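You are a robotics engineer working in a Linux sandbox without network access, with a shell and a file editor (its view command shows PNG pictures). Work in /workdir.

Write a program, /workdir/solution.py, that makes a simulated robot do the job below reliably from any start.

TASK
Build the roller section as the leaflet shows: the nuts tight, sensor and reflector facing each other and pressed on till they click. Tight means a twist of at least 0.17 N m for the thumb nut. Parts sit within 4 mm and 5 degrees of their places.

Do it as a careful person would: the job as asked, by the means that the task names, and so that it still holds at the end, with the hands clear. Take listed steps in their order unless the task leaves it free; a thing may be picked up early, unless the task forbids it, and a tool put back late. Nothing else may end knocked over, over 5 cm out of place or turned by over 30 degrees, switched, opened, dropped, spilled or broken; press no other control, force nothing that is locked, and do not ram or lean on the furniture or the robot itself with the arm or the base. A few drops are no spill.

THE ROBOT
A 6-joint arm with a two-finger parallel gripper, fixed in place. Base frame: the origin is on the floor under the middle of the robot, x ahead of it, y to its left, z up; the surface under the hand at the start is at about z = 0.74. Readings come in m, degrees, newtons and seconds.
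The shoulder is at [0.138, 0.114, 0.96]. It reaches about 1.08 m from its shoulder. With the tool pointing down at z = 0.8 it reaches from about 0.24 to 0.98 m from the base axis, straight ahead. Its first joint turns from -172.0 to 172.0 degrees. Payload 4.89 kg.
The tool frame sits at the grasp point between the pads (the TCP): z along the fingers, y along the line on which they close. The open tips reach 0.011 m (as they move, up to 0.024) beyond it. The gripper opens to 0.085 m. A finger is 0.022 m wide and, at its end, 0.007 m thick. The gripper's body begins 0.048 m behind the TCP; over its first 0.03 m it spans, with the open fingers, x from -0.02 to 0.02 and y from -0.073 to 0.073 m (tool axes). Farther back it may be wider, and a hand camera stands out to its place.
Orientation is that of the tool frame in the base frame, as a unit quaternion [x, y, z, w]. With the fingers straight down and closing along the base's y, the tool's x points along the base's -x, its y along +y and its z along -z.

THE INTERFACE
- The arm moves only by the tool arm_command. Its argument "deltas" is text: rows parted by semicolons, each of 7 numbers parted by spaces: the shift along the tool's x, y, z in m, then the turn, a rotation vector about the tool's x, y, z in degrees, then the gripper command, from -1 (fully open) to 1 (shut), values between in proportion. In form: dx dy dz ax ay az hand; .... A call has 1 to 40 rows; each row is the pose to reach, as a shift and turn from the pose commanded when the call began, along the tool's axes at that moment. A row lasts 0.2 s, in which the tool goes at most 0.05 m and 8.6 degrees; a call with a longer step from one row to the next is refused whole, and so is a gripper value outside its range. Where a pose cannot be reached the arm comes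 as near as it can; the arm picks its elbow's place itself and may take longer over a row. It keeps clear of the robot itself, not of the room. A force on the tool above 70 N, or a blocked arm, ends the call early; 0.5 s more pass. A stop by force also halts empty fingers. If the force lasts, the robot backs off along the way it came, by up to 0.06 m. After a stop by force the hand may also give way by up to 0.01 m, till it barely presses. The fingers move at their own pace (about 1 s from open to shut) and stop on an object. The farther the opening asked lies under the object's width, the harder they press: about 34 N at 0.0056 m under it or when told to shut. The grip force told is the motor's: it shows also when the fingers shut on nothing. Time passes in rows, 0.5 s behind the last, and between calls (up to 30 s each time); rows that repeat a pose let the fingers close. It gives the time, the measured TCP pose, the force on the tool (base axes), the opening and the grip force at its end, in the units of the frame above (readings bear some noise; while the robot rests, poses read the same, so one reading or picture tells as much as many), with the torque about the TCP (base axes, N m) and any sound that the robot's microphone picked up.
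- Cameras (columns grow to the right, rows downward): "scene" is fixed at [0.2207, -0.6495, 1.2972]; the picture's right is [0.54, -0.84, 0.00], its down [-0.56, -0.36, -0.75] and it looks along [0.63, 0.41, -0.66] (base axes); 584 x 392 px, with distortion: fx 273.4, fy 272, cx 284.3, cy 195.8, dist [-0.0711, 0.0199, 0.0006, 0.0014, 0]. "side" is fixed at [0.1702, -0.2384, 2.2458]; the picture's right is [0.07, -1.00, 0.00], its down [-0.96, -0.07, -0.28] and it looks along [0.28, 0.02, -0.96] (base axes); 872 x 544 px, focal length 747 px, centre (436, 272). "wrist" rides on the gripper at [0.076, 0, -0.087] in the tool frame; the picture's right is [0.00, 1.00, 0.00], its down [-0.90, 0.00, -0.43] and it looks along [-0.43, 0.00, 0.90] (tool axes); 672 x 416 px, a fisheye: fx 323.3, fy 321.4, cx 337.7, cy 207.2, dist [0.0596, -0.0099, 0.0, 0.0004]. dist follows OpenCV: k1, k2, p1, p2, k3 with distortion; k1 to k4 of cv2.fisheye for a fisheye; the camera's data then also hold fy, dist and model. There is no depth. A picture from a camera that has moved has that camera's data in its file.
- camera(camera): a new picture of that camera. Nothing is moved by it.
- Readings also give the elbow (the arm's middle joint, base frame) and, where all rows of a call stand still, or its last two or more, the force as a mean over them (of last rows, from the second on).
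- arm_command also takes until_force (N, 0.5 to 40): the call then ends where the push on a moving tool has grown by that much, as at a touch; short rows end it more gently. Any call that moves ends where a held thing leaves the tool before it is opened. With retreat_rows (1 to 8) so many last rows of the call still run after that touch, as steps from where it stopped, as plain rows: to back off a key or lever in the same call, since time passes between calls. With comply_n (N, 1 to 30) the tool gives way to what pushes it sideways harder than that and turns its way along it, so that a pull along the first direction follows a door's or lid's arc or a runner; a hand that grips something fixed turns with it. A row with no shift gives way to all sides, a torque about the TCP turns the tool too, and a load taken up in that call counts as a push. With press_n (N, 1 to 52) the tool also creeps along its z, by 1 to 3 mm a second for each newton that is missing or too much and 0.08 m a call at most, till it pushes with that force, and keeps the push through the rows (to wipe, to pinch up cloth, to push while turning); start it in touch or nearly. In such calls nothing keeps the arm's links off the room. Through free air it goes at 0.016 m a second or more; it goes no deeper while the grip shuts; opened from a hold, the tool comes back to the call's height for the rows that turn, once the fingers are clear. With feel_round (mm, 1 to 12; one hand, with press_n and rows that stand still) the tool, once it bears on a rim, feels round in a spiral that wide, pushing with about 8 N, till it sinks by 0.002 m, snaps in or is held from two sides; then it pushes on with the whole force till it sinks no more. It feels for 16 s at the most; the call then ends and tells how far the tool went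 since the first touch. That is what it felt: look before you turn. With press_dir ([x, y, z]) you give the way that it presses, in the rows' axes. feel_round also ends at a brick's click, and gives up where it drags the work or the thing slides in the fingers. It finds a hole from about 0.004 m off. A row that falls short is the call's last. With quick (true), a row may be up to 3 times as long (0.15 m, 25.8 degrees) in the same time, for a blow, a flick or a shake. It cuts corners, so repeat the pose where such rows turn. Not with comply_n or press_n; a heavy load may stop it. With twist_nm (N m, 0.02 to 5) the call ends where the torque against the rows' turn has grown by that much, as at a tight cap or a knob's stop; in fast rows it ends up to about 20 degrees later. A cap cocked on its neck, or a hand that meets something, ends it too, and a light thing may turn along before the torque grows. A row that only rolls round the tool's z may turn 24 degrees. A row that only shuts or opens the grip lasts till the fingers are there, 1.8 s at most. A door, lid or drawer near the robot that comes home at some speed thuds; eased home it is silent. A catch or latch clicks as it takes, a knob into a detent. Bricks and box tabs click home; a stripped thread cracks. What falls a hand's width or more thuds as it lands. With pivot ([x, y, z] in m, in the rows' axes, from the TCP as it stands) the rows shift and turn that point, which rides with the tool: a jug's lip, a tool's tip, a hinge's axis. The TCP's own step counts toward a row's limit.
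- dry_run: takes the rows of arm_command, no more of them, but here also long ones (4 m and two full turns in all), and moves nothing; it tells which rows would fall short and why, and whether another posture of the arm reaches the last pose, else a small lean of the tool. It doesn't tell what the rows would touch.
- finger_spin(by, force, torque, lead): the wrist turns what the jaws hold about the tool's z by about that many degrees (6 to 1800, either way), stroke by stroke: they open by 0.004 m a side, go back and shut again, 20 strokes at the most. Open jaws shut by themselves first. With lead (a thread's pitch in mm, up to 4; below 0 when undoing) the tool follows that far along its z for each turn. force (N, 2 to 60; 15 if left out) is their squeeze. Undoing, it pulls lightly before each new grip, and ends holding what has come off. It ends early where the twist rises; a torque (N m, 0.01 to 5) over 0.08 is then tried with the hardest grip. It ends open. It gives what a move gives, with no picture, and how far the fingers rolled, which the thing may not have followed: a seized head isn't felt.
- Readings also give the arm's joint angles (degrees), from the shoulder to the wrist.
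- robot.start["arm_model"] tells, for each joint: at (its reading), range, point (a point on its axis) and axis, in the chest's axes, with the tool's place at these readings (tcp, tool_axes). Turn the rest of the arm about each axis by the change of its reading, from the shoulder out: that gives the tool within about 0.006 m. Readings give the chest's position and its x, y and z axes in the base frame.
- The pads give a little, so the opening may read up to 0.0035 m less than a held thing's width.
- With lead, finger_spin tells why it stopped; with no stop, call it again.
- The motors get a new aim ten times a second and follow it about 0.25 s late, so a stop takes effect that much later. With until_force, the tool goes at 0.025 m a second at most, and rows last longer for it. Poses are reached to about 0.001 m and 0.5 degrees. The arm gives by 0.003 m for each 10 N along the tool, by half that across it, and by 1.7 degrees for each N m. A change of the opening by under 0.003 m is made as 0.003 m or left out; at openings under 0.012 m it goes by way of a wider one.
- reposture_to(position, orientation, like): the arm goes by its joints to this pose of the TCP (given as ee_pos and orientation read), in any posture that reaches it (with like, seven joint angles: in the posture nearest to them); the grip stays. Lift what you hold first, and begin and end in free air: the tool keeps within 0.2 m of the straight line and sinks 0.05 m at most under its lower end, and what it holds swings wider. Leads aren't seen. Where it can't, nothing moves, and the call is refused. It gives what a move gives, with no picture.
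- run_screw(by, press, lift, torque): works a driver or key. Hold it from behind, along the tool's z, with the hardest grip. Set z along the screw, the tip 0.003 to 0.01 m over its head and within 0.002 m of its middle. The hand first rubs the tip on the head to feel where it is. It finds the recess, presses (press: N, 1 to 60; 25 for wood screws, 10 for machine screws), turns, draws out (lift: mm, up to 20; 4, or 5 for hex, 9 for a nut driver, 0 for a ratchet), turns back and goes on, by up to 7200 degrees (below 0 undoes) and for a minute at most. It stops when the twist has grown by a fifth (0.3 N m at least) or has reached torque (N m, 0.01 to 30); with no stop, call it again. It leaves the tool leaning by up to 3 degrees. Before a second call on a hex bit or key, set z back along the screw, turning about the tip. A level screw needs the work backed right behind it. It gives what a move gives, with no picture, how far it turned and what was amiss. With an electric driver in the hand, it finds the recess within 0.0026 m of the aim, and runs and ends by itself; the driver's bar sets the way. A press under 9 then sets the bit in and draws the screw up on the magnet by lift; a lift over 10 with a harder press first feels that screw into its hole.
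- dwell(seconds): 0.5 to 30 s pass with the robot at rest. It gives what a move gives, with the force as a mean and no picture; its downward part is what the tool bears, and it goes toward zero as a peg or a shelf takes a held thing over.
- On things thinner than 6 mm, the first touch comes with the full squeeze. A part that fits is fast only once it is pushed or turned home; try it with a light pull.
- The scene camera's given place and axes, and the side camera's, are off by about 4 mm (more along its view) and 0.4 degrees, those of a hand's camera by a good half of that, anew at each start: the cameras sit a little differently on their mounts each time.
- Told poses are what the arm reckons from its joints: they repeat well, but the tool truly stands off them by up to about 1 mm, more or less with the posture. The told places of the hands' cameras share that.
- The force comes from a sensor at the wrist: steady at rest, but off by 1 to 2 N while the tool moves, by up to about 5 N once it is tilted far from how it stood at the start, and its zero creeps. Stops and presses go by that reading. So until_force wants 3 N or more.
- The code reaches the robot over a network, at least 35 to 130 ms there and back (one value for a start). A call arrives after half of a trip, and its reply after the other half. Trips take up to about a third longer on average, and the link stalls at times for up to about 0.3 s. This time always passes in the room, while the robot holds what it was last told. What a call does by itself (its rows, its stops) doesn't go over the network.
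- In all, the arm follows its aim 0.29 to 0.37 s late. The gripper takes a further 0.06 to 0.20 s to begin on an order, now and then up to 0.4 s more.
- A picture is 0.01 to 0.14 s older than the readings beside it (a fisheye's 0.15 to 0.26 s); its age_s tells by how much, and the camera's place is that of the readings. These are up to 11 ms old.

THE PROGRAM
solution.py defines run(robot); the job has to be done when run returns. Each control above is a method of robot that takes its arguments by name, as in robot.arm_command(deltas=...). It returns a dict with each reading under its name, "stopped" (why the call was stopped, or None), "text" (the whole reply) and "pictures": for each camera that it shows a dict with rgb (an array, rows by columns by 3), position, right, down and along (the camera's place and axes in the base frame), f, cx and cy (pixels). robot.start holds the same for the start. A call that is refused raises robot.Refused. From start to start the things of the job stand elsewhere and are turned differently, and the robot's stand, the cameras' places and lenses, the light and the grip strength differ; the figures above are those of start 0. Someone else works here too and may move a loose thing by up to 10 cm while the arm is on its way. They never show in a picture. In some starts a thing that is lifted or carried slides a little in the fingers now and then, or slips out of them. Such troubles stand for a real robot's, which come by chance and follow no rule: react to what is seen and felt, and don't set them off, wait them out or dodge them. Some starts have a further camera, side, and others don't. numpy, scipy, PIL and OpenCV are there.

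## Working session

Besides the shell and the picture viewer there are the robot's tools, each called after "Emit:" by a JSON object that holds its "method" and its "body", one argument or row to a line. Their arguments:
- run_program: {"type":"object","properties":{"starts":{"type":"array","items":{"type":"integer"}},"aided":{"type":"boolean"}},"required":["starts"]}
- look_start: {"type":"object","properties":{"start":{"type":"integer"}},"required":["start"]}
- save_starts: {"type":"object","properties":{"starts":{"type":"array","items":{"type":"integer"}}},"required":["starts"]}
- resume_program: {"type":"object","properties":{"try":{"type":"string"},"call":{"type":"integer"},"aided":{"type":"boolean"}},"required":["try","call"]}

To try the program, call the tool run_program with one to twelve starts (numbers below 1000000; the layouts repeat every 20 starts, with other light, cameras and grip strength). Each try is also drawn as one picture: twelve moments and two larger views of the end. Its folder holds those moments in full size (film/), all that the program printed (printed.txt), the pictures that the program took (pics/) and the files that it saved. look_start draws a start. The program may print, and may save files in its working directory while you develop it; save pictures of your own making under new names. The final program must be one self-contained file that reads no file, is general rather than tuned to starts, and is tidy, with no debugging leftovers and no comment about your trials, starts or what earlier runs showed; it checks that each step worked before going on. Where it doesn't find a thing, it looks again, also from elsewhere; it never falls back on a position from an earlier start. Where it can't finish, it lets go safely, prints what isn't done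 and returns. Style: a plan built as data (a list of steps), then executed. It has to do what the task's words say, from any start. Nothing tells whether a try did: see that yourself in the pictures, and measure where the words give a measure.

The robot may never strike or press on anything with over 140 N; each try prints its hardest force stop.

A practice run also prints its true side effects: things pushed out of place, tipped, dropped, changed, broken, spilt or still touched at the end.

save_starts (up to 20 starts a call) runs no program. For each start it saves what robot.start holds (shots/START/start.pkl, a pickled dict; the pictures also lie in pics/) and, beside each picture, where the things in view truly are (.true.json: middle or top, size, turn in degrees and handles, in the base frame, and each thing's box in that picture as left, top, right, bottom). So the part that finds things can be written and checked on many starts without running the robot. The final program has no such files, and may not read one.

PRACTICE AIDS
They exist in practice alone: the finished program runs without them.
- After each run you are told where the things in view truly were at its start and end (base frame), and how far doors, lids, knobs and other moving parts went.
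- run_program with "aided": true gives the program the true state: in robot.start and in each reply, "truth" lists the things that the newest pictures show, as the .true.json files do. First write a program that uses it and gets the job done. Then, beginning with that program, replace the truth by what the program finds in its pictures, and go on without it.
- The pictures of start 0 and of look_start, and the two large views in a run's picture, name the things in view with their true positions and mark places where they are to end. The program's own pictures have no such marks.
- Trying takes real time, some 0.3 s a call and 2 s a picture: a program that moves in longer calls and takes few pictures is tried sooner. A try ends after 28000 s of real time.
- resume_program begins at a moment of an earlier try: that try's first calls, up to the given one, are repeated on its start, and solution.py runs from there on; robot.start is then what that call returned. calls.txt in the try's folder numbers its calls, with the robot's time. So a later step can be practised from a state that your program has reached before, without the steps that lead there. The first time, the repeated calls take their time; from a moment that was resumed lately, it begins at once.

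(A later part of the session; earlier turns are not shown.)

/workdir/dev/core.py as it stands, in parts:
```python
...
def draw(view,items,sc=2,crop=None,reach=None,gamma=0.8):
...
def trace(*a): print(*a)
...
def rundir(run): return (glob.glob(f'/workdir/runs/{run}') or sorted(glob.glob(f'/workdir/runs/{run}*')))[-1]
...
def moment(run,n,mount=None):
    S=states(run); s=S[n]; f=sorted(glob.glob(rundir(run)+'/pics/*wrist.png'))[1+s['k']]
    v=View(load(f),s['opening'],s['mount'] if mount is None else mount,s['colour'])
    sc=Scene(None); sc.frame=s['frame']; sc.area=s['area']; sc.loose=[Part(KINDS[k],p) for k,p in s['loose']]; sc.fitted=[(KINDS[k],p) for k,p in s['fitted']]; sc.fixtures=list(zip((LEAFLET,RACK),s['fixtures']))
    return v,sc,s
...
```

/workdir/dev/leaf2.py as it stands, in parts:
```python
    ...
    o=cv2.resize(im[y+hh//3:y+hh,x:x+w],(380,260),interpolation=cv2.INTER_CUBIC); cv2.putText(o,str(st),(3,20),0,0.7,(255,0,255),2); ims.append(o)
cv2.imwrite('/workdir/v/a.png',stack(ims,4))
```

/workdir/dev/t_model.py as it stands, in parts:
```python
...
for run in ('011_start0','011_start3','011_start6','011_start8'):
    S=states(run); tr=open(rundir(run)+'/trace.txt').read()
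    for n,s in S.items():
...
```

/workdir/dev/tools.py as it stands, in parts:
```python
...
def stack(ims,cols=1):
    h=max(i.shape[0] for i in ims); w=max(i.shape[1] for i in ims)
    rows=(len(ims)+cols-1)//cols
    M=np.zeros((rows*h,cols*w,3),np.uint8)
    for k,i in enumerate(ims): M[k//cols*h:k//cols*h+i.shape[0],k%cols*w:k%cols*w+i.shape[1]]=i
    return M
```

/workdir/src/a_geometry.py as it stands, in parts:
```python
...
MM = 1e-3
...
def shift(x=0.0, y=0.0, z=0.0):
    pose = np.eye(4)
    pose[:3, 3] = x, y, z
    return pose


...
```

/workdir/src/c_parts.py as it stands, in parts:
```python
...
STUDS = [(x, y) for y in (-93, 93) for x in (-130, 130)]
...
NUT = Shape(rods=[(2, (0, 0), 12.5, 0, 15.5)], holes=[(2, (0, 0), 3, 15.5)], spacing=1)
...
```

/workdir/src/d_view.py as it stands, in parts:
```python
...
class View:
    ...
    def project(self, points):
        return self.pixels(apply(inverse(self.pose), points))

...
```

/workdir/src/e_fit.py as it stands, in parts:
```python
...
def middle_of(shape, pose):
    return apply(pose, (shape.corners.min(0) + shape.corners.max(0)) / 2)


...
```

```bash
cd /workdir/dev; export OMP_NUM_THREADS=1; cat > t_nut.py <<'E'
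from core import *
import re
ims=[]
for run,ns in (('012_start8',(142,153,178,167)),('012_start1',(169,186,160)),('012_start0',()),('012_start2',()),('012_start4',()),('012_start3',())):
    tr=open(rundir(run)+'/trace.txt').read(); tr=tr[tr.index('STEP thumb nut 1'):]
    for n in ns or [int(x) for x in re.findall(r'(?m)^ *(\d+) (?:held|judged)',tr)][:2][-1:]+([int(x) for x in re.findall(r'(?m)^ *(\d+) (?:seated)',tr)][:1] if run[-1]=='0' else []):
        v,sc,s=moment(run,n)
        if s['part']: p=s['tool']@s['held']
        else: p=min([q.pose for q in sc.loose]+[sc.frame@shift(x*MM,y*MM,.058) for x,y in STUDS],key=lambda q:np.linalg.norm(q[:3,3]-s['tool'][:3,3]))
        c=v.project(middle_of(NUT,p)).astype(int)
        ims.append(draw(v,[(NUT,p)] if len(sys.argv)>1 else [],sc=4,crop=(c[0]-48,c[1]-52,c[0]+48,c[1]+52),gamma=0.5))
cv2.imwrite('/workdir/v/a.png',stack(ims,4))
E
python3 t_nut.py 1; cd ..; dev/tr 012_start4 'STEP thumb nut 1' | head -12;  dev/tr 012_start2 'STEP thumb nut 2' | grep -v until | head -16; dev/tr 012_start3 'STEP thumb nut 1' | grep 'held\|touch \[\|seated\|STEP' | head -24
```

```text
== /workdir/runs/012_start4
147 STEP thumb nut 1
149 judged thumb nut [-0.3904 1.1 -0.0101] 0.925 0.581 1.22
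149 found (([0.4702 -0.4473 0.74] 0.925 0.578 1.21))
151 judged thumb nut [0.0073 0.1594 -0.013] 0.916 0.633 1.23
151 found (([0.4702 -0.4471 0.74] 0.916 0.637 1.23))
153 judged thumb nut [0.3409 0.1039 -0.011] 0.918 0.661 1.25
153 found (([0.4705 -0.447 0.74] 0.915 0.664 1.25))
155 judged thumb nut [0.3201 -0.0283 -0.0115] 0.922 0.643 1.24
155 found (([0.4708 -0.4471 0.74] 0.923 0.644 1.24))
155 SETBACK the thumb nut looks different each time
155 STEP thumb nut 1
== /workdir/runs/012_start2
164 STEP thumb nut 2
166 judged thumb nut [-0.244 0.4113 -0.0066] 0.929 0.581 1.22
166 found (([0.7042 -0.4012 0.74] 0.929 0.579 1.22))
166 grip thumb nut 0.000447 0 0.025 [0.7042 -0.4012 0.7664]
170 shut 0.0247
173 held [-0.2259 0.2273 0.0285 0.1245 0.1714 0] 0.435 [-4.85 0.34 7.96 -0.21 -137.2 -0.01] 0.503
173 frame [0.6685 -0.1952 0.0632 -0.3498 -0.3978 -0.2426] 0.701 343
176 touch [-0.63 0.12 7.99]
179 held [-0.053 0.0858 0.056 0.2248 0.2103 -0.0006] 0.424 [-4.85 0.25 8.38 -0.02 -133.9 -0] 0.538
179 frame [-0.4643 -0.2273 0.0966 -0.3989 -0.2056 0.712] 0.718 349
189 touch [0.02 0.3 8.03]
192 held [-0.071 0.022 0.1089 0.2846 0.1342 -0.0002] 0.448 [-4.9 0.14 8.38 -0.03 -131.5 -0] 0.534
192 frame [-0.17 -0.46 0.09 -0.33 -0.35 1.51] 0.725 347
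199 touch [-0.33 0.05 7.63]
200 SETBACK the thumb nut does not go onto its seat
151 STEP thumb nut 1
160 held [0.12 0.78 0.8 -0.24 1.71 0] 0.453 [-4.53 0.93 8.92 -0.64 -119.9 -0.04] 0.542
164 touch [-0.28 -0.1 7.71]
167 held [-0.191 0.3504 0.5568 -0.1038 1.052 0.0022] 0.475 [-4.47 0.34 8.46 -0.16 -124.6 -0.01] 0.615
171 touch [0.3094 -1.142 1.314]
174 seated [-0.87 -0.16 -0.95 5.18 1.09 0.01] 0.332 0.173 0.418
174 STEP thumb nut 2
183 held [-0.0158 0.9522 0.5122 -0.2617 0.4442 0.0001] 0.506 [-4.72 0.98 8.77 -0.56 -131 -0.04] 0.531
192 touch [-0.66 -0.08 6.88]
195 seated [-0.44 -0.45 -1.55 10.68 -1.34 -0.01] 0.703 0.373 0.89
195 STEP thumb nut 3
208 held [0.02 0.46 0.65 -0.04 2.09 0] 0.512 [-5.11 0.44 9.46 -0.19 -128.1 -0.01] 0.572
214 touch [-0.09 0.27 7.14]
217 seated [-0.33 -0.07 -1.38 17.11 -1.49 -0.01] 0.723 0.365 0.906
217 STEP thumb nut 4
229 held [-0.1779 0.879 0.3467 -0.2767 0.2293 0.0001] 0.528 [-4.9 0.95 8.72 -0.47 -135.5 -0.03] 0.592
239 touch [-0.27 -0.11 7.62]
242 held [-0.2009 0.1178 -0.147 0.0277 0.0556 0] 0.538 [-4.63 0.19 7.88 0 -136 0] 0.595
244 touch [0.09 0.3 7.63]
247 held [-0.1343 -0.0748 0.1939 0.1728 0.1878 0.0015] 0.551 [-4.6 0.06 8.16 0.07 -130.9 0.01] 0.587
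260 touch [-0.21 -0.1 7.35]
263 seated [-0.25 -0.63 -1.04 3.06 -0.89 0] 0.688 0.356 0.866
263 STEP sensor
272 held [-0.87 -0.23 -0.31 -0.77 2.99 0.32] 0.661 [-1.28 -0.23 -0.02 -0.83 9.5 0.3] 0.674
```

View /workdir/v/a.png

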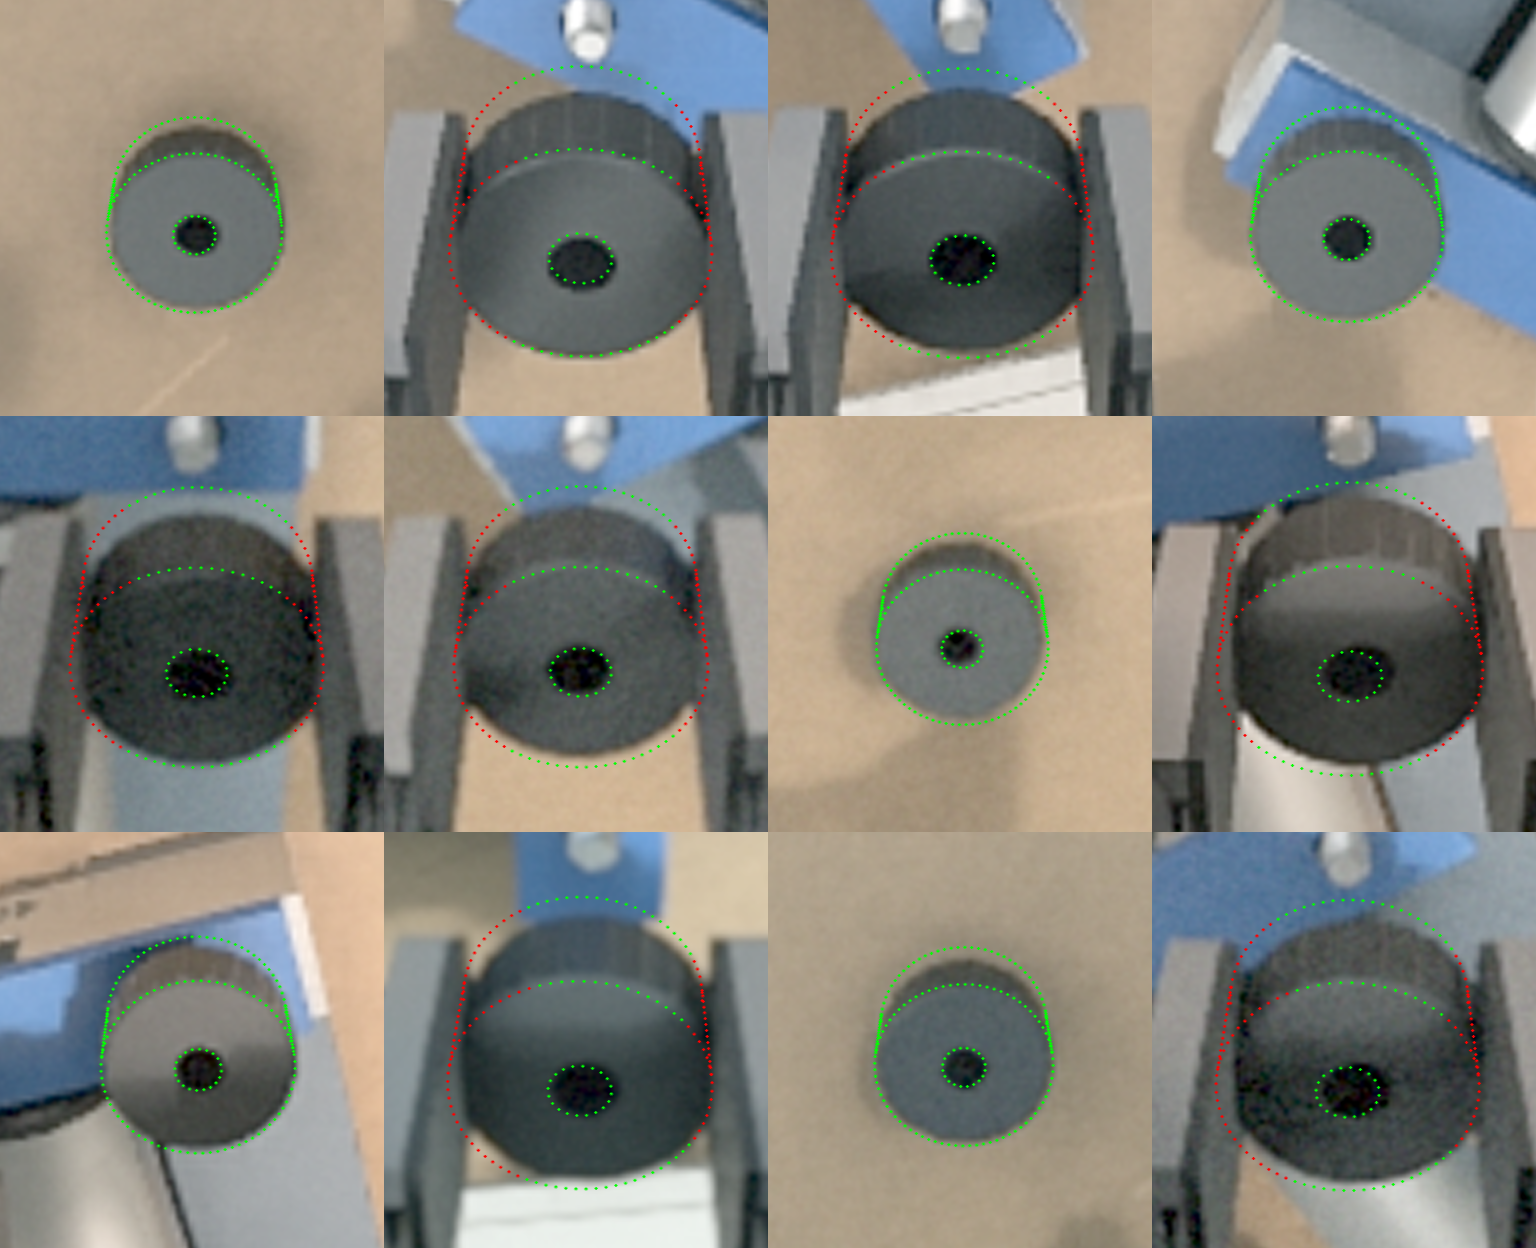

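```bash
cd /workdir; ls; ls src dev; wc -l src/*; cat src/a_geometry.py src/b_shapes.py src/c_parts.py
```

```text
__pycache__
dev
pics
runs
shots
solution.py
src
start0
v
dev:
base.py
col.py
core.py
e1.py
e2.py
e3.py
e4.py
e5.py
frame_fit.pkl
leaf.py
leaf2.py
log.py
meas.py
meas2.py
mk
mont.py
nospin.py
plot.py
t_find.py
t_held.py
t_model.py
t_nut.py
t_plan.py
tools.py
tr
tt.py

src:
a_geometry.py
b_shapes.py
c_parts.py
d_view.py
e_fit.py
f_find.py
g_arm.py
h_scene.py
i_worker.py
j_job.py
   82 src/a_geometry.py
  107 src/b_shapes.py
  110 src/c_parts.py
  171 src/d_view.py
  103 src/e_fit.py
  122 src/f_find.py
  147 src/g_arm.py
  210 src/h_scene.py
  261 src/i_worker.py
  138 src/j_job.py
 1451 total
"""Builds the roller section: rollers, side guides, thumb nuts, beam sensor and reflector.

Everything is found with the wrist camera, by fitting the parts' drawings to the edges in its
pictures. The job is a list of steps (make_plan), each of which checks its own result.
"""
import itertools
import math
from dataclasses import dataclass, field

import cv2
import numpy as np
from scipy.spatial.transform import Rotation

MM = 1e-3
X, Y, Z = np.eye(3)


# ---------------------------------------------------------------- poses (4 x 4, metres, degrees)

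def shift(x=0.0, y=0.0, z=0.0):
    pose = np.eye(4)
    pose[:3, 3] = x, y, z
    return pose


def turn(axis, degrees):
    pose = np.eye(4)
    pose[:3, :3] = cv2.Rodrigues(np.asarray(axis, float) * math.radians(degrees))[0]
    return pose


def twist(step):
    """The pose for a shift (step[:3]) and a rotation vector in radians (step[3:])."""
    pose = shift(*step[:3])
    pose[:3, :3] = cv2.Rodrigues(np.array(step[3:6], float))[0]
    return pose


def untwist(pose):
    return np.r_[pose[:3, 3], Rotation.from_matrix(pose[:3, :3]).as_rotvec()]


def inverse(pose):
    result = np.eye(4)
    result[:3, :3] = pose[:3, :3].T
    result[:3, 3] = -pose[:3, :3].T @ pose[:3, 3]
    return result


def apply(pose, points):
    return np.asarray(points, float) @ pose[:3, :3].T + pose[:3, 3]


def flat(point, yaw=0.0):
    return shift(*point) @ turn(Z, yaw)


def raised(pose, height):
    return shift(z=height) @ pose


def heading(vector):
    return math.degrees(math.atan2(vector[1], vector[0]))


def wrap(degrees, period=360.0):
    return (degrees + period / 2) % period - period / 2


def gap(a, b):
    """Distance and angle between two poses."""
    step = untwist(inverse(a) @ b)
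    return np.linalg.norm(step[:3]), math.degrees(np.linalg.norm(step[3:]))


def unit(vectors):
    return vectors / (np.linalg.norm(vectors, axis=-1, keepdims=True) + 1e-12)


def hand_pose(point, yaw=0.0, lean=0.0):
    """Fingers down at point, the camera behind them as seen along yaw, the tips leaning forward."""
    return flat(point, yaw) @ turn(Y, 180.0 - lean)


# ---------------------------------------------------------------- shapes

def prism(outline, axis, low, high):
    """A convex solid: an anticlockwise outline (mm) drawn out along an axis, as planes and edges."""
    u, v = (axis + 1) % 3, (axis + 2) % 3
    ends = np.zeros((2, len(outline), 3))
    ends[:, :, [u, v]] = outline
    ends[0, :, axis], ends[1, :, axis] = low, high
    ends *= MM
    along = np.eye(3)[axis]
    normals = np.vstack([unit(np.cross(np.roll(ends[0], -1, 0) - ends[0], along)), -along, along])
    offsets = (normals * np.vstack([ends[0], ends[0, 0], ends[1, 0]])).sum(1)
    edges = [(end[i - 1], end[i]) for end in ends for i in range(len(outline))] + list(zip(*ends))
    return normals, offsets, edges


def box(x0, x1, y0, y1, z0, z1):
    return prism([(x0, y0), (x1, y0), (x1, y1), (x0, y1)], 2, z0, z1)


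def disc(radius, centre=(0, 0), corners=16):
    angles = np.arange(corners) * 2 * math.pi / corners
    return np.c_[np.cos(angles), np.sin(angles)] * radius + centre


class Shape:
    """A part's drawing: solids that hide things, and points along the edges that pictures show."""

    def __init__(self, solids=(), rods=(), holes=(), spacing=2.0):
        """Rods are (axis, centre, radius, low, high), holes (axis, centre, radius, level), in mm."""
        self.rods = rods
        self.spacing = spacing * MM
        bodies = list(solids) + [prism(disc(r, c, 12), axis, low, high) for axis, c, r, low, high in rods]
        most = max(len(body[1]) for body in bodies)
        self.normals = np.array([np.resize(body[0], (most, 3)) for body in bodies])
        self.offsets = np.array([np.resize(body[1], most) for body in bodies])
        corners = [np.reshape(body[2], (-1, 3)) for body in bodies]
        self.corners = np.unique(np.vstack(corners), axis=0)
        self.low, self.high = np.array([c.min(0) for c in corners]), np.array([c.max(0) for c in corners])
        self.hull = np.vstack([self.corners] + [self._line(a, b, 0.008)[0] for body in bodies for a, b in body[2]])
        pieces = [self._creases(a, b) for solid in solids for a, b in solid[2]]
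        rims = [(axis, c, r, level) for axis, c, r, low, high in rods for level in (low, high)]
        pieces += [self._rim(*rim) for rim in rims + list(holes)]
        self.points, self.tangents = (np.vstack(column) for column in zip(*pieces))

    def _line(self, a, b, spacing=None):
        count = max(1, int(np.linalg.norm(b - a) / (spacing or self.spacing)))
        points = a + (np.arange(count)[:, None] + 0.5) / count * (b - a)
        return points, np.tile(unit(b - a), (count, 1))

    def _creases(self, a, b):
        """The part of a solid's edge that is still an edge once the solids are joined."""
        points, tangents = self._line(a, b)
        across = np.linalg.svd(tangents[:1])[2][1:]
        ring = disc(0.1 * MM, corners=24) @ cv2.Rodrigues(0.07 * Z)[0][:2, :2] @ across
        filled = self.holds((points[:, None] + ring).reshape(-1, 3)).reshape(len(points), -1).sum(1)
        keep = (abs(filled - 12) > 2) & (filled < 22)
        return points[keep], tangents[keep]

    def _rim(self, axis, centre, radius, level):
        u, v = (axis + 1) % 3, (axis + 2) % 3
        circle = disc(1.0, corners=max(20, int(2 * math.pi * radius * MM / self.spacing)))
        points, tangents = np.zeros((2, len(circle), 3))
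        points[:, [u, v]], points[:, axis] = circle * radius + centre, level
        tangents[:, [v, u]] = circle * (1, -1)
        return points * MM, tangents

    def holds(self, points, margin=0.0):
        near = (points[:, None] > self.low - margin) & (points[:, None] < self.high + margin)
        which, solid = np.nonzero(near.all(2))
        depth = (self.normals[solid] * points[which, None]).sum(2) - self.offsets[solid]
        return np.bincount(which, depth.max(1, initial=-1) < margin, len(points)) > 0

    def hides(self, points, eye, margin=-0.12 * MM):
        """Which points lie behind this shape as seen from eye."""
        rays = points - eye + 1e-10
        enter, leave = 0.0, 1.0
        for k in range(3):
            first = np.outer(1 / rays[:, k], self.low[:, k] - margin - eye[k])
            second = np.outer(1 / rays[:, k], self.high[:, k] + margin - eye[k])
            enter = np.maximum(enter, np.minimum(first, second))
            leave = np.minimum(leave, np.maximum(first, second))
        which, solid = np.nonzero(enter < leave)
        slope = np.einsum('nfk,nk->nf', self.normals[solid], rays[which]) + 1e-14
        crossing = (self.offsets + margin - self.normals @ eye)[solid] / slope
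        enter = np.where(slope < 0, crossing, 0.0).max(1, initial=0.0)
        leave = np.where(slope > 0, crossing, 1.0).min(1, initial=1.0)
        return np.bincount(which, enter < leave, len(points)) > 0

    def edges(self, eye):
        """Points and directions of the edges and outlines that can be seen from eye."""
        pieces = [(self.points, self.tangents)]
        for axis, centre, radius, low, high in self.rods:
            u, v = (axis + 1) % 3, (axis + 2) % 3
            towards = eye[[u, v]] / MM - centre
            if np.linalg.norm(towards) > 1.2 * radius:
                spread = math.acos(radius / np.linalg.norm(towards))
                for angle in math.atan2(towards[1], towards[0]) + np.array([-spread, spread]):
                    ends = np.zeros((2, 3))
                    ends[:, [u, v]] = np.add(centre, [radius * math.cos(angle), radius * math.sin(angle)])
                    ends[:, axis] = low, high
                    pieces.append(self._line(*ends * MM))
        points, tangents = (np.vstack(column) for column in zip(*pieces))
        seen = ~self.hides(points, eye)
        return points[seen], tangents[seen]


# ---------------------------------------------------------------- the kit (mm, in each part's own axes)
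# The frame's x runs along its rails, its y towards the yellow peg, its z up from the bench.

SLOTS = (-100, -50, 0, 50, 100)
BRAKE_SLOT = 50
STUDS = [(x, y) for y in (-93, 93) for x in (-130, 130)]
RAIL_TOP, STUD_TOP, AXLE_LEVEL, BAR_TOP, PEG_TOP, PEG_Y = 46, 60.5, 38, 11, 24.5, 124
FLANGE, RACK_LEVEL = 5, 24
ROLLER_STEPS = ((15, 77.6), (14.5, 80.4), (3.9, 96.3))


def frame_shape():
    solids = [box(-18, 18, -140, 140, 0, BAR_TOP), box(-148, -112, -103, 103, 0, BAR_TOP),
              box(112, 148, -103, 103, 0, BAR_TOP), box(-6, 6, PEG_Y - 6, PEG_Y + 6, BAR_TOP, PEG_TOP),
              box(-11, 11, -PEG_Y - 3, -PEG_Y + 3, BAR_TOP, PEG_TOP)]
    cuts = [-147.7] + [x + half for x in SLOTS for half in (-4.5, 4.5)] + [147.7]
    for y0, y1 in ((-103, -83), (83, 103)):
        solids.append(box(cuts[0], cuts[-1], y0, y1, BAR_TOP, 33.9))
        for a, b in zip(cuts[::2], cuts[1::2]):
            first, last = a + (1.4 if a > cuts[0] else 0), b - (1.4 if b < cuts[-1] else 0)
            solids.append(prism([(33.9, a), (42.5, a), (RAIL_TOP, first), (RAIL_TOP, last), (42.5, b), (33.9, b)],
                                1, y0, y1))
    return Shape(solids, [(2, stud, 2.45, RAIL_TOP, STUD_TOP) for stud in STUDS], spacing=3)


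def rack_shape(rollers):
    cuts = [-122.5] + [x + half for x in SLOTS for half in (-6, 6)] + [122.5]
    solids = [box(-115, 115, -85, 85, 0, 4)]
    for y0, y1 in ((-97, -85), (85, 97)):
        solids += [box(cuts[0], cuts[-1], y0, y1, 0, 20)]
        solids += [box(a, b, y0, y1, 20, 26) for a, b in zip(cuts[::2], cuts[1::2])]
    rods = [(1, (RACK_LEVEL, x), radius, -half, half) for x in rollers for radius, half in ROLLER_STEPS]
    return Shape(solids, rods, spacing=3)


FRAME = frame_shape()
RACK, FULL_RACK = rack_shape(()), rack_shape(SLOTS)
LEAFLET = Shape([prism([(-96, 0), (96, 0), (40, 265)], 0, -210, 210)], spacing=6)
LEAFLET_FOOT = Shape([box(-210, 210, -96, -66, 0, 1)])
ROLLER = Shape(rods=[(1, (0, 0), radius, -half, half) for radius, half in ROLLER_STEPS])
GUIDE = Shape([box(-145, 145, -10, 10, 0, FLANGE),
               prism([(FLANGE, -94.7), (29, -80), (29, 80), (FLANGE, 94.7)], 1, -10, -5)],
              holes=[(2, (x, 0), 3.5, FLANGE) for x in (-130, 130)])
NUT = Shape(rods=[(2, (0, 0), 12.5, 0, 15.5)], holes=[(2, (0, 0), 3, 15.5)], spacing=1)
SENSOR = Shape([box(-16.8, 16.8, -13.6, 13.6, 0, 19.7), box(-9, 9, -8.5, 8.5, 19.7, 58.7),
                box(-14.5, 14.5, -11, 11.5, 58.7, 89.6)], holes=[(1, (74, 0), 10, -11)], spacing=1.2)
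REFLECTOR = Shape([box(-17.8, 17.8, -13.7, 13.7, 0, 19.3), box(-8.8, 8.8, -5, 5, 19.3, 56.4),
                   box(-19.6, 19.6, -5.2, 5, 56.4, 91.4), box(-17.2, 17.2, 5, 6.2, 58.6, 89.4)], spacing=1.2)


@dataclass
class Site:
    """Where a part can be gripped: a point and a line across it (its own axes), with sizes in mm.

    The finger tips go past the point by depth, but stay over the bench by floor.
    """
    point: tuple
    across: np.ndarray
    width: float
    depth: float
    cost: float = 0.0
    floor: float = 2.0
    rolls: tuple = (0,)


@dataclass(eq=False)
class Kind:
    """A kind of thing: its drawing, its colour, the ways it can rest and the faces that tell them apart."""
    name: str
    shape: Shape
    colour: str
    rests: tuple = (np.eye(4),)
    yaw_step: float = 3.0
    marks: tuple = ()
    sites: tuple = ()

    def resting(self, rest):
        """Its pose when it rests that way with its middle over the origin."""
        corners = apply(rest, self.shape.corners)
        middle = (corners.min(0) + corners.max(0)) / 2
        return shift(-middle[0], -middle[1], -corners[:, 2].min()) @ rest


def post_kind(name, shape, colour, face, tilts, head, foot, neck):
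    """Sensor and reflector: a head on a foot. Tilts tell how it lies on its faces and on its sides."""
    rests = (np.eye(4), turn(X, tilts[0]), turn(X, -tilts[1]),
             turn(X, tilts[2]) @ turn(Z, 90), turn(X, tilts[2]) @ turn(Z, -90))
    marks = tuple(((0, side * head[1] / 2, 74), side * Y, colour, side != face) for side in (1, -1))
    sites = (Site((0, 0.5, 70), X, head[0], 9), Site((0, 0.5, 70), Y, head[1], 9, 3),
             Site((0, 0, 10), X, foot[0], 9, 20), Site((0, 0, 10), Y, foot[1], 9, 20),
             Site((0, 0, 10), Z, 19.6, -neck, 30))
    return Kind(name, shape, colour, rests, 10.0, marks, sites)


THE_FRAME = Kind('frame', FRAME, 'grey',
                 marks=tuple(((0, side * PEG_Y, PEG_TOP), Z, 'yellow', side > 0) for side in (1, -1)))
THE_RACK = Kind('rack', FULL_RACK, 'solid')
THE_LEAFLET = Kind('leaflet', LEAFLET, 'solid')
ROLLER_SITES = tuple(Site((0, y, 0), X, 30, 12, abs(y)) for y in (0, -25, 25))
BRAKE_ROLLER = Kind('brake roller', ROLLER, 'green', sites=ROLLER_SITES)
STEEL_ROLLER = Kind('steel roller', ROLLER, 'grey', sites=ROLLER_SITES)
SIDE_GUIDE = Kind('side guide', GUIDE, 'blue', (np.eye(4), turn(X, 90)), 2.0,
                  sites=tuple(Site((x, -7.5, 19), Y, 5, 10, abs(x) / 2, 8, (0, 15, -15, 28, -28))
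                              for x in (0, -30, 30, -55, 55)))
THUMB_NUT = Kind('thumb nut', NUT, 'dark', yaw_step=180.0,
                 sites=tuple(Site((0, 0, 8), turn(Z, yaw)[:3, 0], 25, 5.5) for yaw in range(0, 180, 15)))
BEAM_SENSOR = post_kind('sensor', SENSOR, 'yellow', -1, (90, 91.4, 91.9), (29.5, 23), (34, 28), 13.5)
THE_REFLECTOR = post_kind('reflector', REFLECTOR, 'red', 1, (96.5, 96, 88), (39.5, 11.4), (36, 28), 11.5)
```

```bash
cd /workdir; cat src/d_view.py src/e_fit.py
```

```text
# ---------------------------------------------------------------- pictures

# The left finger's outline in the wrist picture (columns from the middle, rows) by the opening.
FINGER_OPENINGS = (0.0, 0.040, 0.085)
FINGER_OUTLINES = np.array([
    [(0, 236), (0, 280), (0, 345), (0, 420), (258, 420), (100, 307), (42, 303), (35, 252), (18, 236)],
    [(48, 239), (46, 278), (63, 345), (60, 420), (279, 420), (166, 307), (106, 300), (94, 260), (68, 239)],
    [(110, 254), (103, 290), (128, 355), (96, 420), (303, 420), (246, 326), (172, 316), (158, 283), (131, 254)]])


class View:
    """A wrist picture with the place it was taken from."""

    def __init__(self, picture, opening, mount, bench_colour=None):
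        self.rgb = np.ascontiguousarray(picture['rgb'])
        self.told = shift(*picture['position'])
        axes = np.array([picture['right'], picture['down'], picture['along']]).T
        self.told[:3, :3] = Rotation.from_matrix(axes).as_matrix()
        self.pose = self.told @ mount
        self.focal = np.array([picture['f'], picture['fy']])
        self.centre = np.array([picture['cx'], picture['cy']])
        self.lens = np.array(picture['dist'], float)
        self.soft = np.sqrt(cv2.GaussianBlur(self.rgb.astype(np.float32), (0, 0), 0.7) + 6.0)
        self.clear = self._clear_of_hand(opening)
        logs = np.log(cv2.GaussianBlur(self.rgb.astype(np.float32), (0, 0), 1.0) + 8)
        tones = np.dstack([logs[..., 0] - logs[..., 1], logs[..., 2] - logs[..., 1], logs.mean(2)])
        warmth = tones[..., 0] - tones[..., 1]
        bench = tones[self.clear & (tones[..., 0] > 0.05) & (warmth > 0.25) & (warmth < 1.1)]
        self.bench_colour = np.median(bench, axis=0) if bench_colour is None else bench_colour
        self.colours = self._colours(*np.moveaxis(tones - self.bench_colour, 2, 0))

    @staticmethod
    def _colours(red, blue, light):
        """Masks by colour, from the tones against those of the bench, which shadows leave alone."""
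        grey = (blue - red > 0.24) & (red > -0.5) & (red < 0.0) & (blue > 0.07) & (blue < 0.55)
        return dict(solid=np.hypot(red, blue) > 0.16, grey=grey, dark=grey & (light < -0.2),
                    blue=(red < -0.3) & (blue > 0.47), green=(red < -0.5) & (blue < 0.15),
                    yellow=(blue < -0.3) & (abs(red) < 0.4), red=(red > 0.28) & (blue > -0.05))

    def _clear_of_hand(self, opening):
        rows, columns = self.rgb.shape[:2]
        outline = np.apply_along_axis(lambda v: np.interp(opening, FINGER_OPENINGS, v), 0, FINGER_OUTLINES)
        hand = np.zeros((rows, columns), np.uint8)
        for side in (-1, 1):
            cv2.fillPoly(hand, [np.int32(outline * (side, 1) + (self.centre[0], 0))], 1)
        hand[394:, 200:-200] = 1
        hand = cv2.dilate(hand, cv2.getStructuringElement(cv2.MORPH_ELLIPSE, (19, 19)))
        v, u = np.mgrid[:rows, :columns]
        clear = (hand == 0) & (np.hypot(u - self.centre[0], v - self.centre[1]) < 368)
        clear[:3] = clear[-3:] = clear[:, :3] = clear[:, -3:] = False
        return clear

    @property
    def eye(self):
        return self.pose[:3, 3]

    def _bend(self, angle):
        return angle * (1 + np.polyval(np.r_[self.lens[::-1], 0], angle * angle))

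    def pixels(self, local):
        """Where points given in the camera's own axes show."""
        radius = np.hypot(local[..., 0], local[..., 1]) + 1e-12
        scale = self._bend(np.minimum(np.arctan2(radius, local[..., 2]), 1.6)) / radius
        return self.centre + self.focal * local[..., :2] * scale[..., None]

    def project(self, points):
        return self.pixels(apply(inverse(self.pose), points))

    def on_level(self, pixels, level):
        """The points at that height which the pixels show."""
        offset = (np.asarray(pixels, float) - self.centre) / self.focal
        radius = np.linalg.norm(offset, axis=-1, keepdims=True) + 1e-12
        angles = np.linspace(0, 1.6, 400)
        angle = np.interp(radius, self._bend(angles), angles)
        rays = np.concatenate([offset / radius * np.sin(angle), np.cos(angle)], -1) @ self.pose[:3, :3].T
        return self.eye + rays * (level - self.eye[2]) / np.minimum(rays[..., 2:], -1e-3)

    def shows(self, pixels, colour=None):
        mask = self.clear & self.colours[colour] if colour else self.clear
        return sample(mask.view(np.uint8), pixels, cv2.INTER_NEAREST) > 0

    def grain(self, point):
        """How much of a thing at that point one pixel covers."""
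        return np.linalg.norm(point - self.eye) / self.focal[0]


def sample(image, pixels, mode=cv2.INTER_LINEAR):
    """The image's values at an array of pixel positions; zero outside the picture."""
    listed = np.float32(pixels).reshape(-1, 2)
    grid = np.zeros((len(listed) // 1024 + 1, 1024, 2), np.float32)
    grid.reshape(-1, 2)[:len(listed)] = listed
    values = cv2.remap(image, grid, None, mode).reshape(-1, *image.shape[2:])
    return values[:len(listed)].reshape(*pixels.shape[:-1], *image.shape[2:])


@dataclass
class Matches:
    """Points of a drawing, each with the edge found in a picture along its normal."""
    points: np.ndarray
    normals: np.ndarray
    targets: np.ndarray
    weights: np.ndarray

    def errors(self, view, seen_from):
        """Pixel errors if the part has the pose seen_from in the camera's axes."""
        return (view.pixels(apply(seen_from, self.points)) * self.normals).sum(1) - self.targets


def covers(shape, pose, view, points, margin=0.0):
    """Which of the points the thing hides from the camera."""
    local = inverse(pose)
    return shape.hides(apply(local, points), apply(local, view.eye), margin)


def visible_edges(view, shape, pose, hidden_by):
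    """Points on the thing's visible edges, with their pixels and the edges' directions there."""
    points, tangents = shape.edges(apply(inverse(pose), view.eye))
    seen = view.shows(view.project(apply(pose, points)))
    for other, place in hidden_by:
        seen[seen] = ~covers(other, place, view, apply(pose, points[seen]), 0.7 * MM)
    pixels = view.project(apply(pose, points))
    along = view.project(apply(pose, points + tangents * 0.2 * MM)) - pixels
    seen &= np.linalg.norm(along, axis=1) > 0.03
    return points[seen], pixels[seen], unit(along[seen])


def match_outline(view, shape, pose, reach, hidden_by=()):
    """For each point of the outline, the nearest place across it where the bare bench begins."""
    points, pixels, along = visible_edges(view, shape, pose, hidden_by)
    normals = along[:, ::-1] * (1, -1)
    level = apply(pose, shape.corners)[:, 2].min() - 0.01
    ahead, behind = (covers(shape, pose, view, view.on_level(pixels + k * normals, level)) for k in (2, -2))
    normals[ahead] *= -1
    steps = np.arange(-reach, reach + 1)
    lines = pixels[:, None] + steps[:, None] * normals[:, None]
    solid = view.shows(lines, 'solid')
    merit = (solid[:, :-1] & ~solid[:, 1:] & view.shows(lines[:, 1:])) / (1 + abs(steps[:-1]))
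    weights = 1.0 * ((ahead != behind) & merit.any(1))
    return Matches(points, normals, (pixels * normals).sum(1) + steps[merit.argmax(1)], weights)


def match_edges(view, shape, pose, reach, hidden_by=(), floor=0.12):
    """For each visible edge point, the clearest edge within reach pixels across it."""
    points, pixels, along = visible_edges(view, shape, pose, hidden_by)
    normals = along[:, ::-1] * (1, -1)
    steps = np.arange(-reach - 1.5, reach + 1.6, 0.5)
    lines = pixels[:, None] + steps[:, None] * normals[:, None]
    profile = sum(sample(view.soft, lines + k * along[:, None], cv2.INTER_CUBIC) for k in (-1.2, 0, 1.2)) / 3
    slope = np.sqrt(((profile[:, 2:] - profile[:, :-2]) ** 2).mean(2)) * view.shows(lines[:, 1:-1])
    before, at, after, steps = slope[:, :-2], slope[:, 1:-1], slope[:, 2:], steps[2:-2]
    peaks = (at >= before) & (at > after) & (np.minimum(before, after) > 0) & (at > floor)
    merit = peaks * np.sqrt(at) * np.exp(-0.5 * (steps / (0.6 * reach)) ** 2)
    best = np.arange(len(points)), merit.argmax(1)
    before, at, after = before[best], at[best], after[best]
    offset = steps[best[1]] + 0.25 * (after - before) / np.maximum(2 * at - before - after, 1e-6)
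    weights = peaks[best] * np.minimum(at / (5 * floor), 1.0)
    return Matches(points, normals, (pixels * normals).sum(1) + offset * peaks[best], weights)


def solve(errors, start, weights, spread, scale, rounds=4):
    """Robust least squares; spread tells how far each unknown is expected to be from zero."""
    values = np.array(start, float)
    prior = np.diag(1 / np.square(spread))
    for _ in range(rounds):
        error = errors(values)
        slopes = np.array([errors(values + step) - error for step in np.eye(len(values)) * 1e-6]) / 1e-6
        weighted = slopes * weights / (1 + (error / scale) ** 2) ** 2
        values -= np.linalg.solve(weighted @ slopes.T + prior, weighted @ error + prior @ values)
    return values


# ---------------------------------------------------------------- fitting drawings to pictures

ON_BENCH = (0.02, 0.02, 0.0003, 0.001, 0.001, 0.2)


@dataclass
class Fit:
    pose: np.ndarray
    support: float
    count: int


def middle_of(shape, pose):
    return apply(pose, (shape.corners.min(0) + shape.corners.max(0)) / 2)


def fit(shape, pose, views, spread=ON_BENCH, pivot=None, hidden_by=(), search=0.003, outline=0.0):
    """Moves a pose onto the pictures' edges, as far as spread allows along and about the pivot's axes.

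    It looks for edges up to search away, and before that for the thing's outline up to outline away.
    """
    pivot = shift(*middle_of(shape, pose)) if pivot is None else pivot
    base, values = inverse(pivot) @ pose, np.zeros(6)
    eyes = [inverse(view.pose) @ pivot for view in views]
    grain = min(view.grain(pivot[:3, 3]) for view in views)
    widest = np.clip(search / grain, 3.0, 16.0)
    stages = [(match_outline, max(4, round(outline / grain * part))) for part in (1, 0.7, 0.4) if outline]
    stages += [(match_edges, round(2 * reach) / 2) for reach in np.geomspace(widest, 1.5, 2 + int(widest ** 0.5))]
    for matcher, reach in stages + stages[-1:]:
        matches = [matcher(view, shape, pose, reach, hidden_by) for view in views]
        weights = np.concatenate([match.weights for match in matches])

        def errors(step):
            moved = twist(step) @ base
            return np.concatenate([m.errors(view, eye @ moved) for m, view, eye in zip(matches, views, eyes)])

        values = solve(errors, values, 0.3 * weights / reach, spread, 0.8 * reach, rounds=3)
        pose = pivot @ twist(values) @ base
    close = np.minimum(2 * weights, 1) * np.exp(-0.5 * (errors(values) / 0.6) ** 2)
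    return Fit(pose, close.sum() / (len(close) + 10), len(close))


def calibrate(views, pose, mount):
    """The camera's true seat on the hand, and the frame's pose, from several views of the bare frame."""
    values = np.r_[untwist(mount), np.zeros(4)]
    spread = (0.003, 0.003, 0.004, 0.005, 0.005, 0.005, 0.02, 0.02, 0.0001, 0.1)

    def frame_at(step):
        return pose @ flat(step[6:9], math.degrees(step[9]))

    for reach in (6, 4, 3, 2, 1.5, 1.5):
        matches = [match_edges(view, FRAME, frame_at(values), reach) for view in views]

        def errors(step):
            seat, frame = twist(step), frame_at(step)
            return np.concatenate([m.errors(view, inverse(view.told @ seat) @ frame)
                                   for m, view in zip(matches, views)])

        weights = np.concatenate([match.weights for match in matches])
        values = solve(errors, values, 0.05 * weights / reach, spread, 0.7 * reach)
        for view in views:
            view.pose = view.told @ twist(values)
    return twist(values), frame_at(values)


def likeness(kind, pose, views, hidden_by=()):
    """How well the thing's outline, at that pose, encloses its colour in the pictures: 0 to 1."""
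    right = wrong = own = 0.0
    for view in views:
        outline = np.clip(view.project(apply(pose, kind.shape.points)), 0, view.clear.shape[::-1])
        grain = view.grain(middle_of(kind.shape, pose))
        rim = max(4 * MM, 4 * grain)
        low, high = outline.min(0) - 1.5 * rim / grain, outline.max(0) + 1.5 * rim / grain
        pitch = max(1, round(np.prod(high - low) ** 0.5 / 70))
        pixels = np.mgrid[int(low[0]):int(high[0]):pitch, int(low[1]):int(high[1]):pitch].reshape(2, -1).T
        ends = view.on_level(pixels, apply(pose, kind.shape.corners)[:, 2].min() - rim)
        seen = view.shows(pixels) & covers(kind.shape, pose, view, ends, rim)
        for shape, place in hidden_by:
            ends_above = view.on_level(pixels[seen], middle_of(kind.shape, pose)[2])
            seen[seen] = ~covers(shape, place, view, ends_above, grain)
        pixels, ends = pixels[seen], ends[seen]
        inside = covers(kind.shape, pose, view, ends, -min(grain, 1.5 * MM))
        outside = ~covers(kind.shape, pose, view, ends, grain)
        coloured = view.shows(pixels, kind.colour)
        filled = coloured | view.shows(pixels, 'solid')
        right += pitch ** 2 * (inside & filled).sum()
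        wrong += pitch ** 2 * ((inside & ~filled) | (outside & coloured)).sum()
        own += pitch ** 2 * (inside & coloured).sum()
    return min(right, 2.5 * own) / (right + wrong + 10)


def marks_agree(kind, pose, views):
    """Whether the faces that show have the colour they should have."""
    votes = 0
    for point, normal, colour, coloured in kind.marks:
        point = apply(pose, np.array([point]) * MM)
        for view in views:
            pixel = view.project(point)
            if unit(view.eye - point[0]) @ pose[:3, :3] @ normal > 0.35 and view.shows(pixel)[0]:
                votes += 1 if view.shows(pixel, colour)[0] == coloured else -1
    return votes >= 0
```

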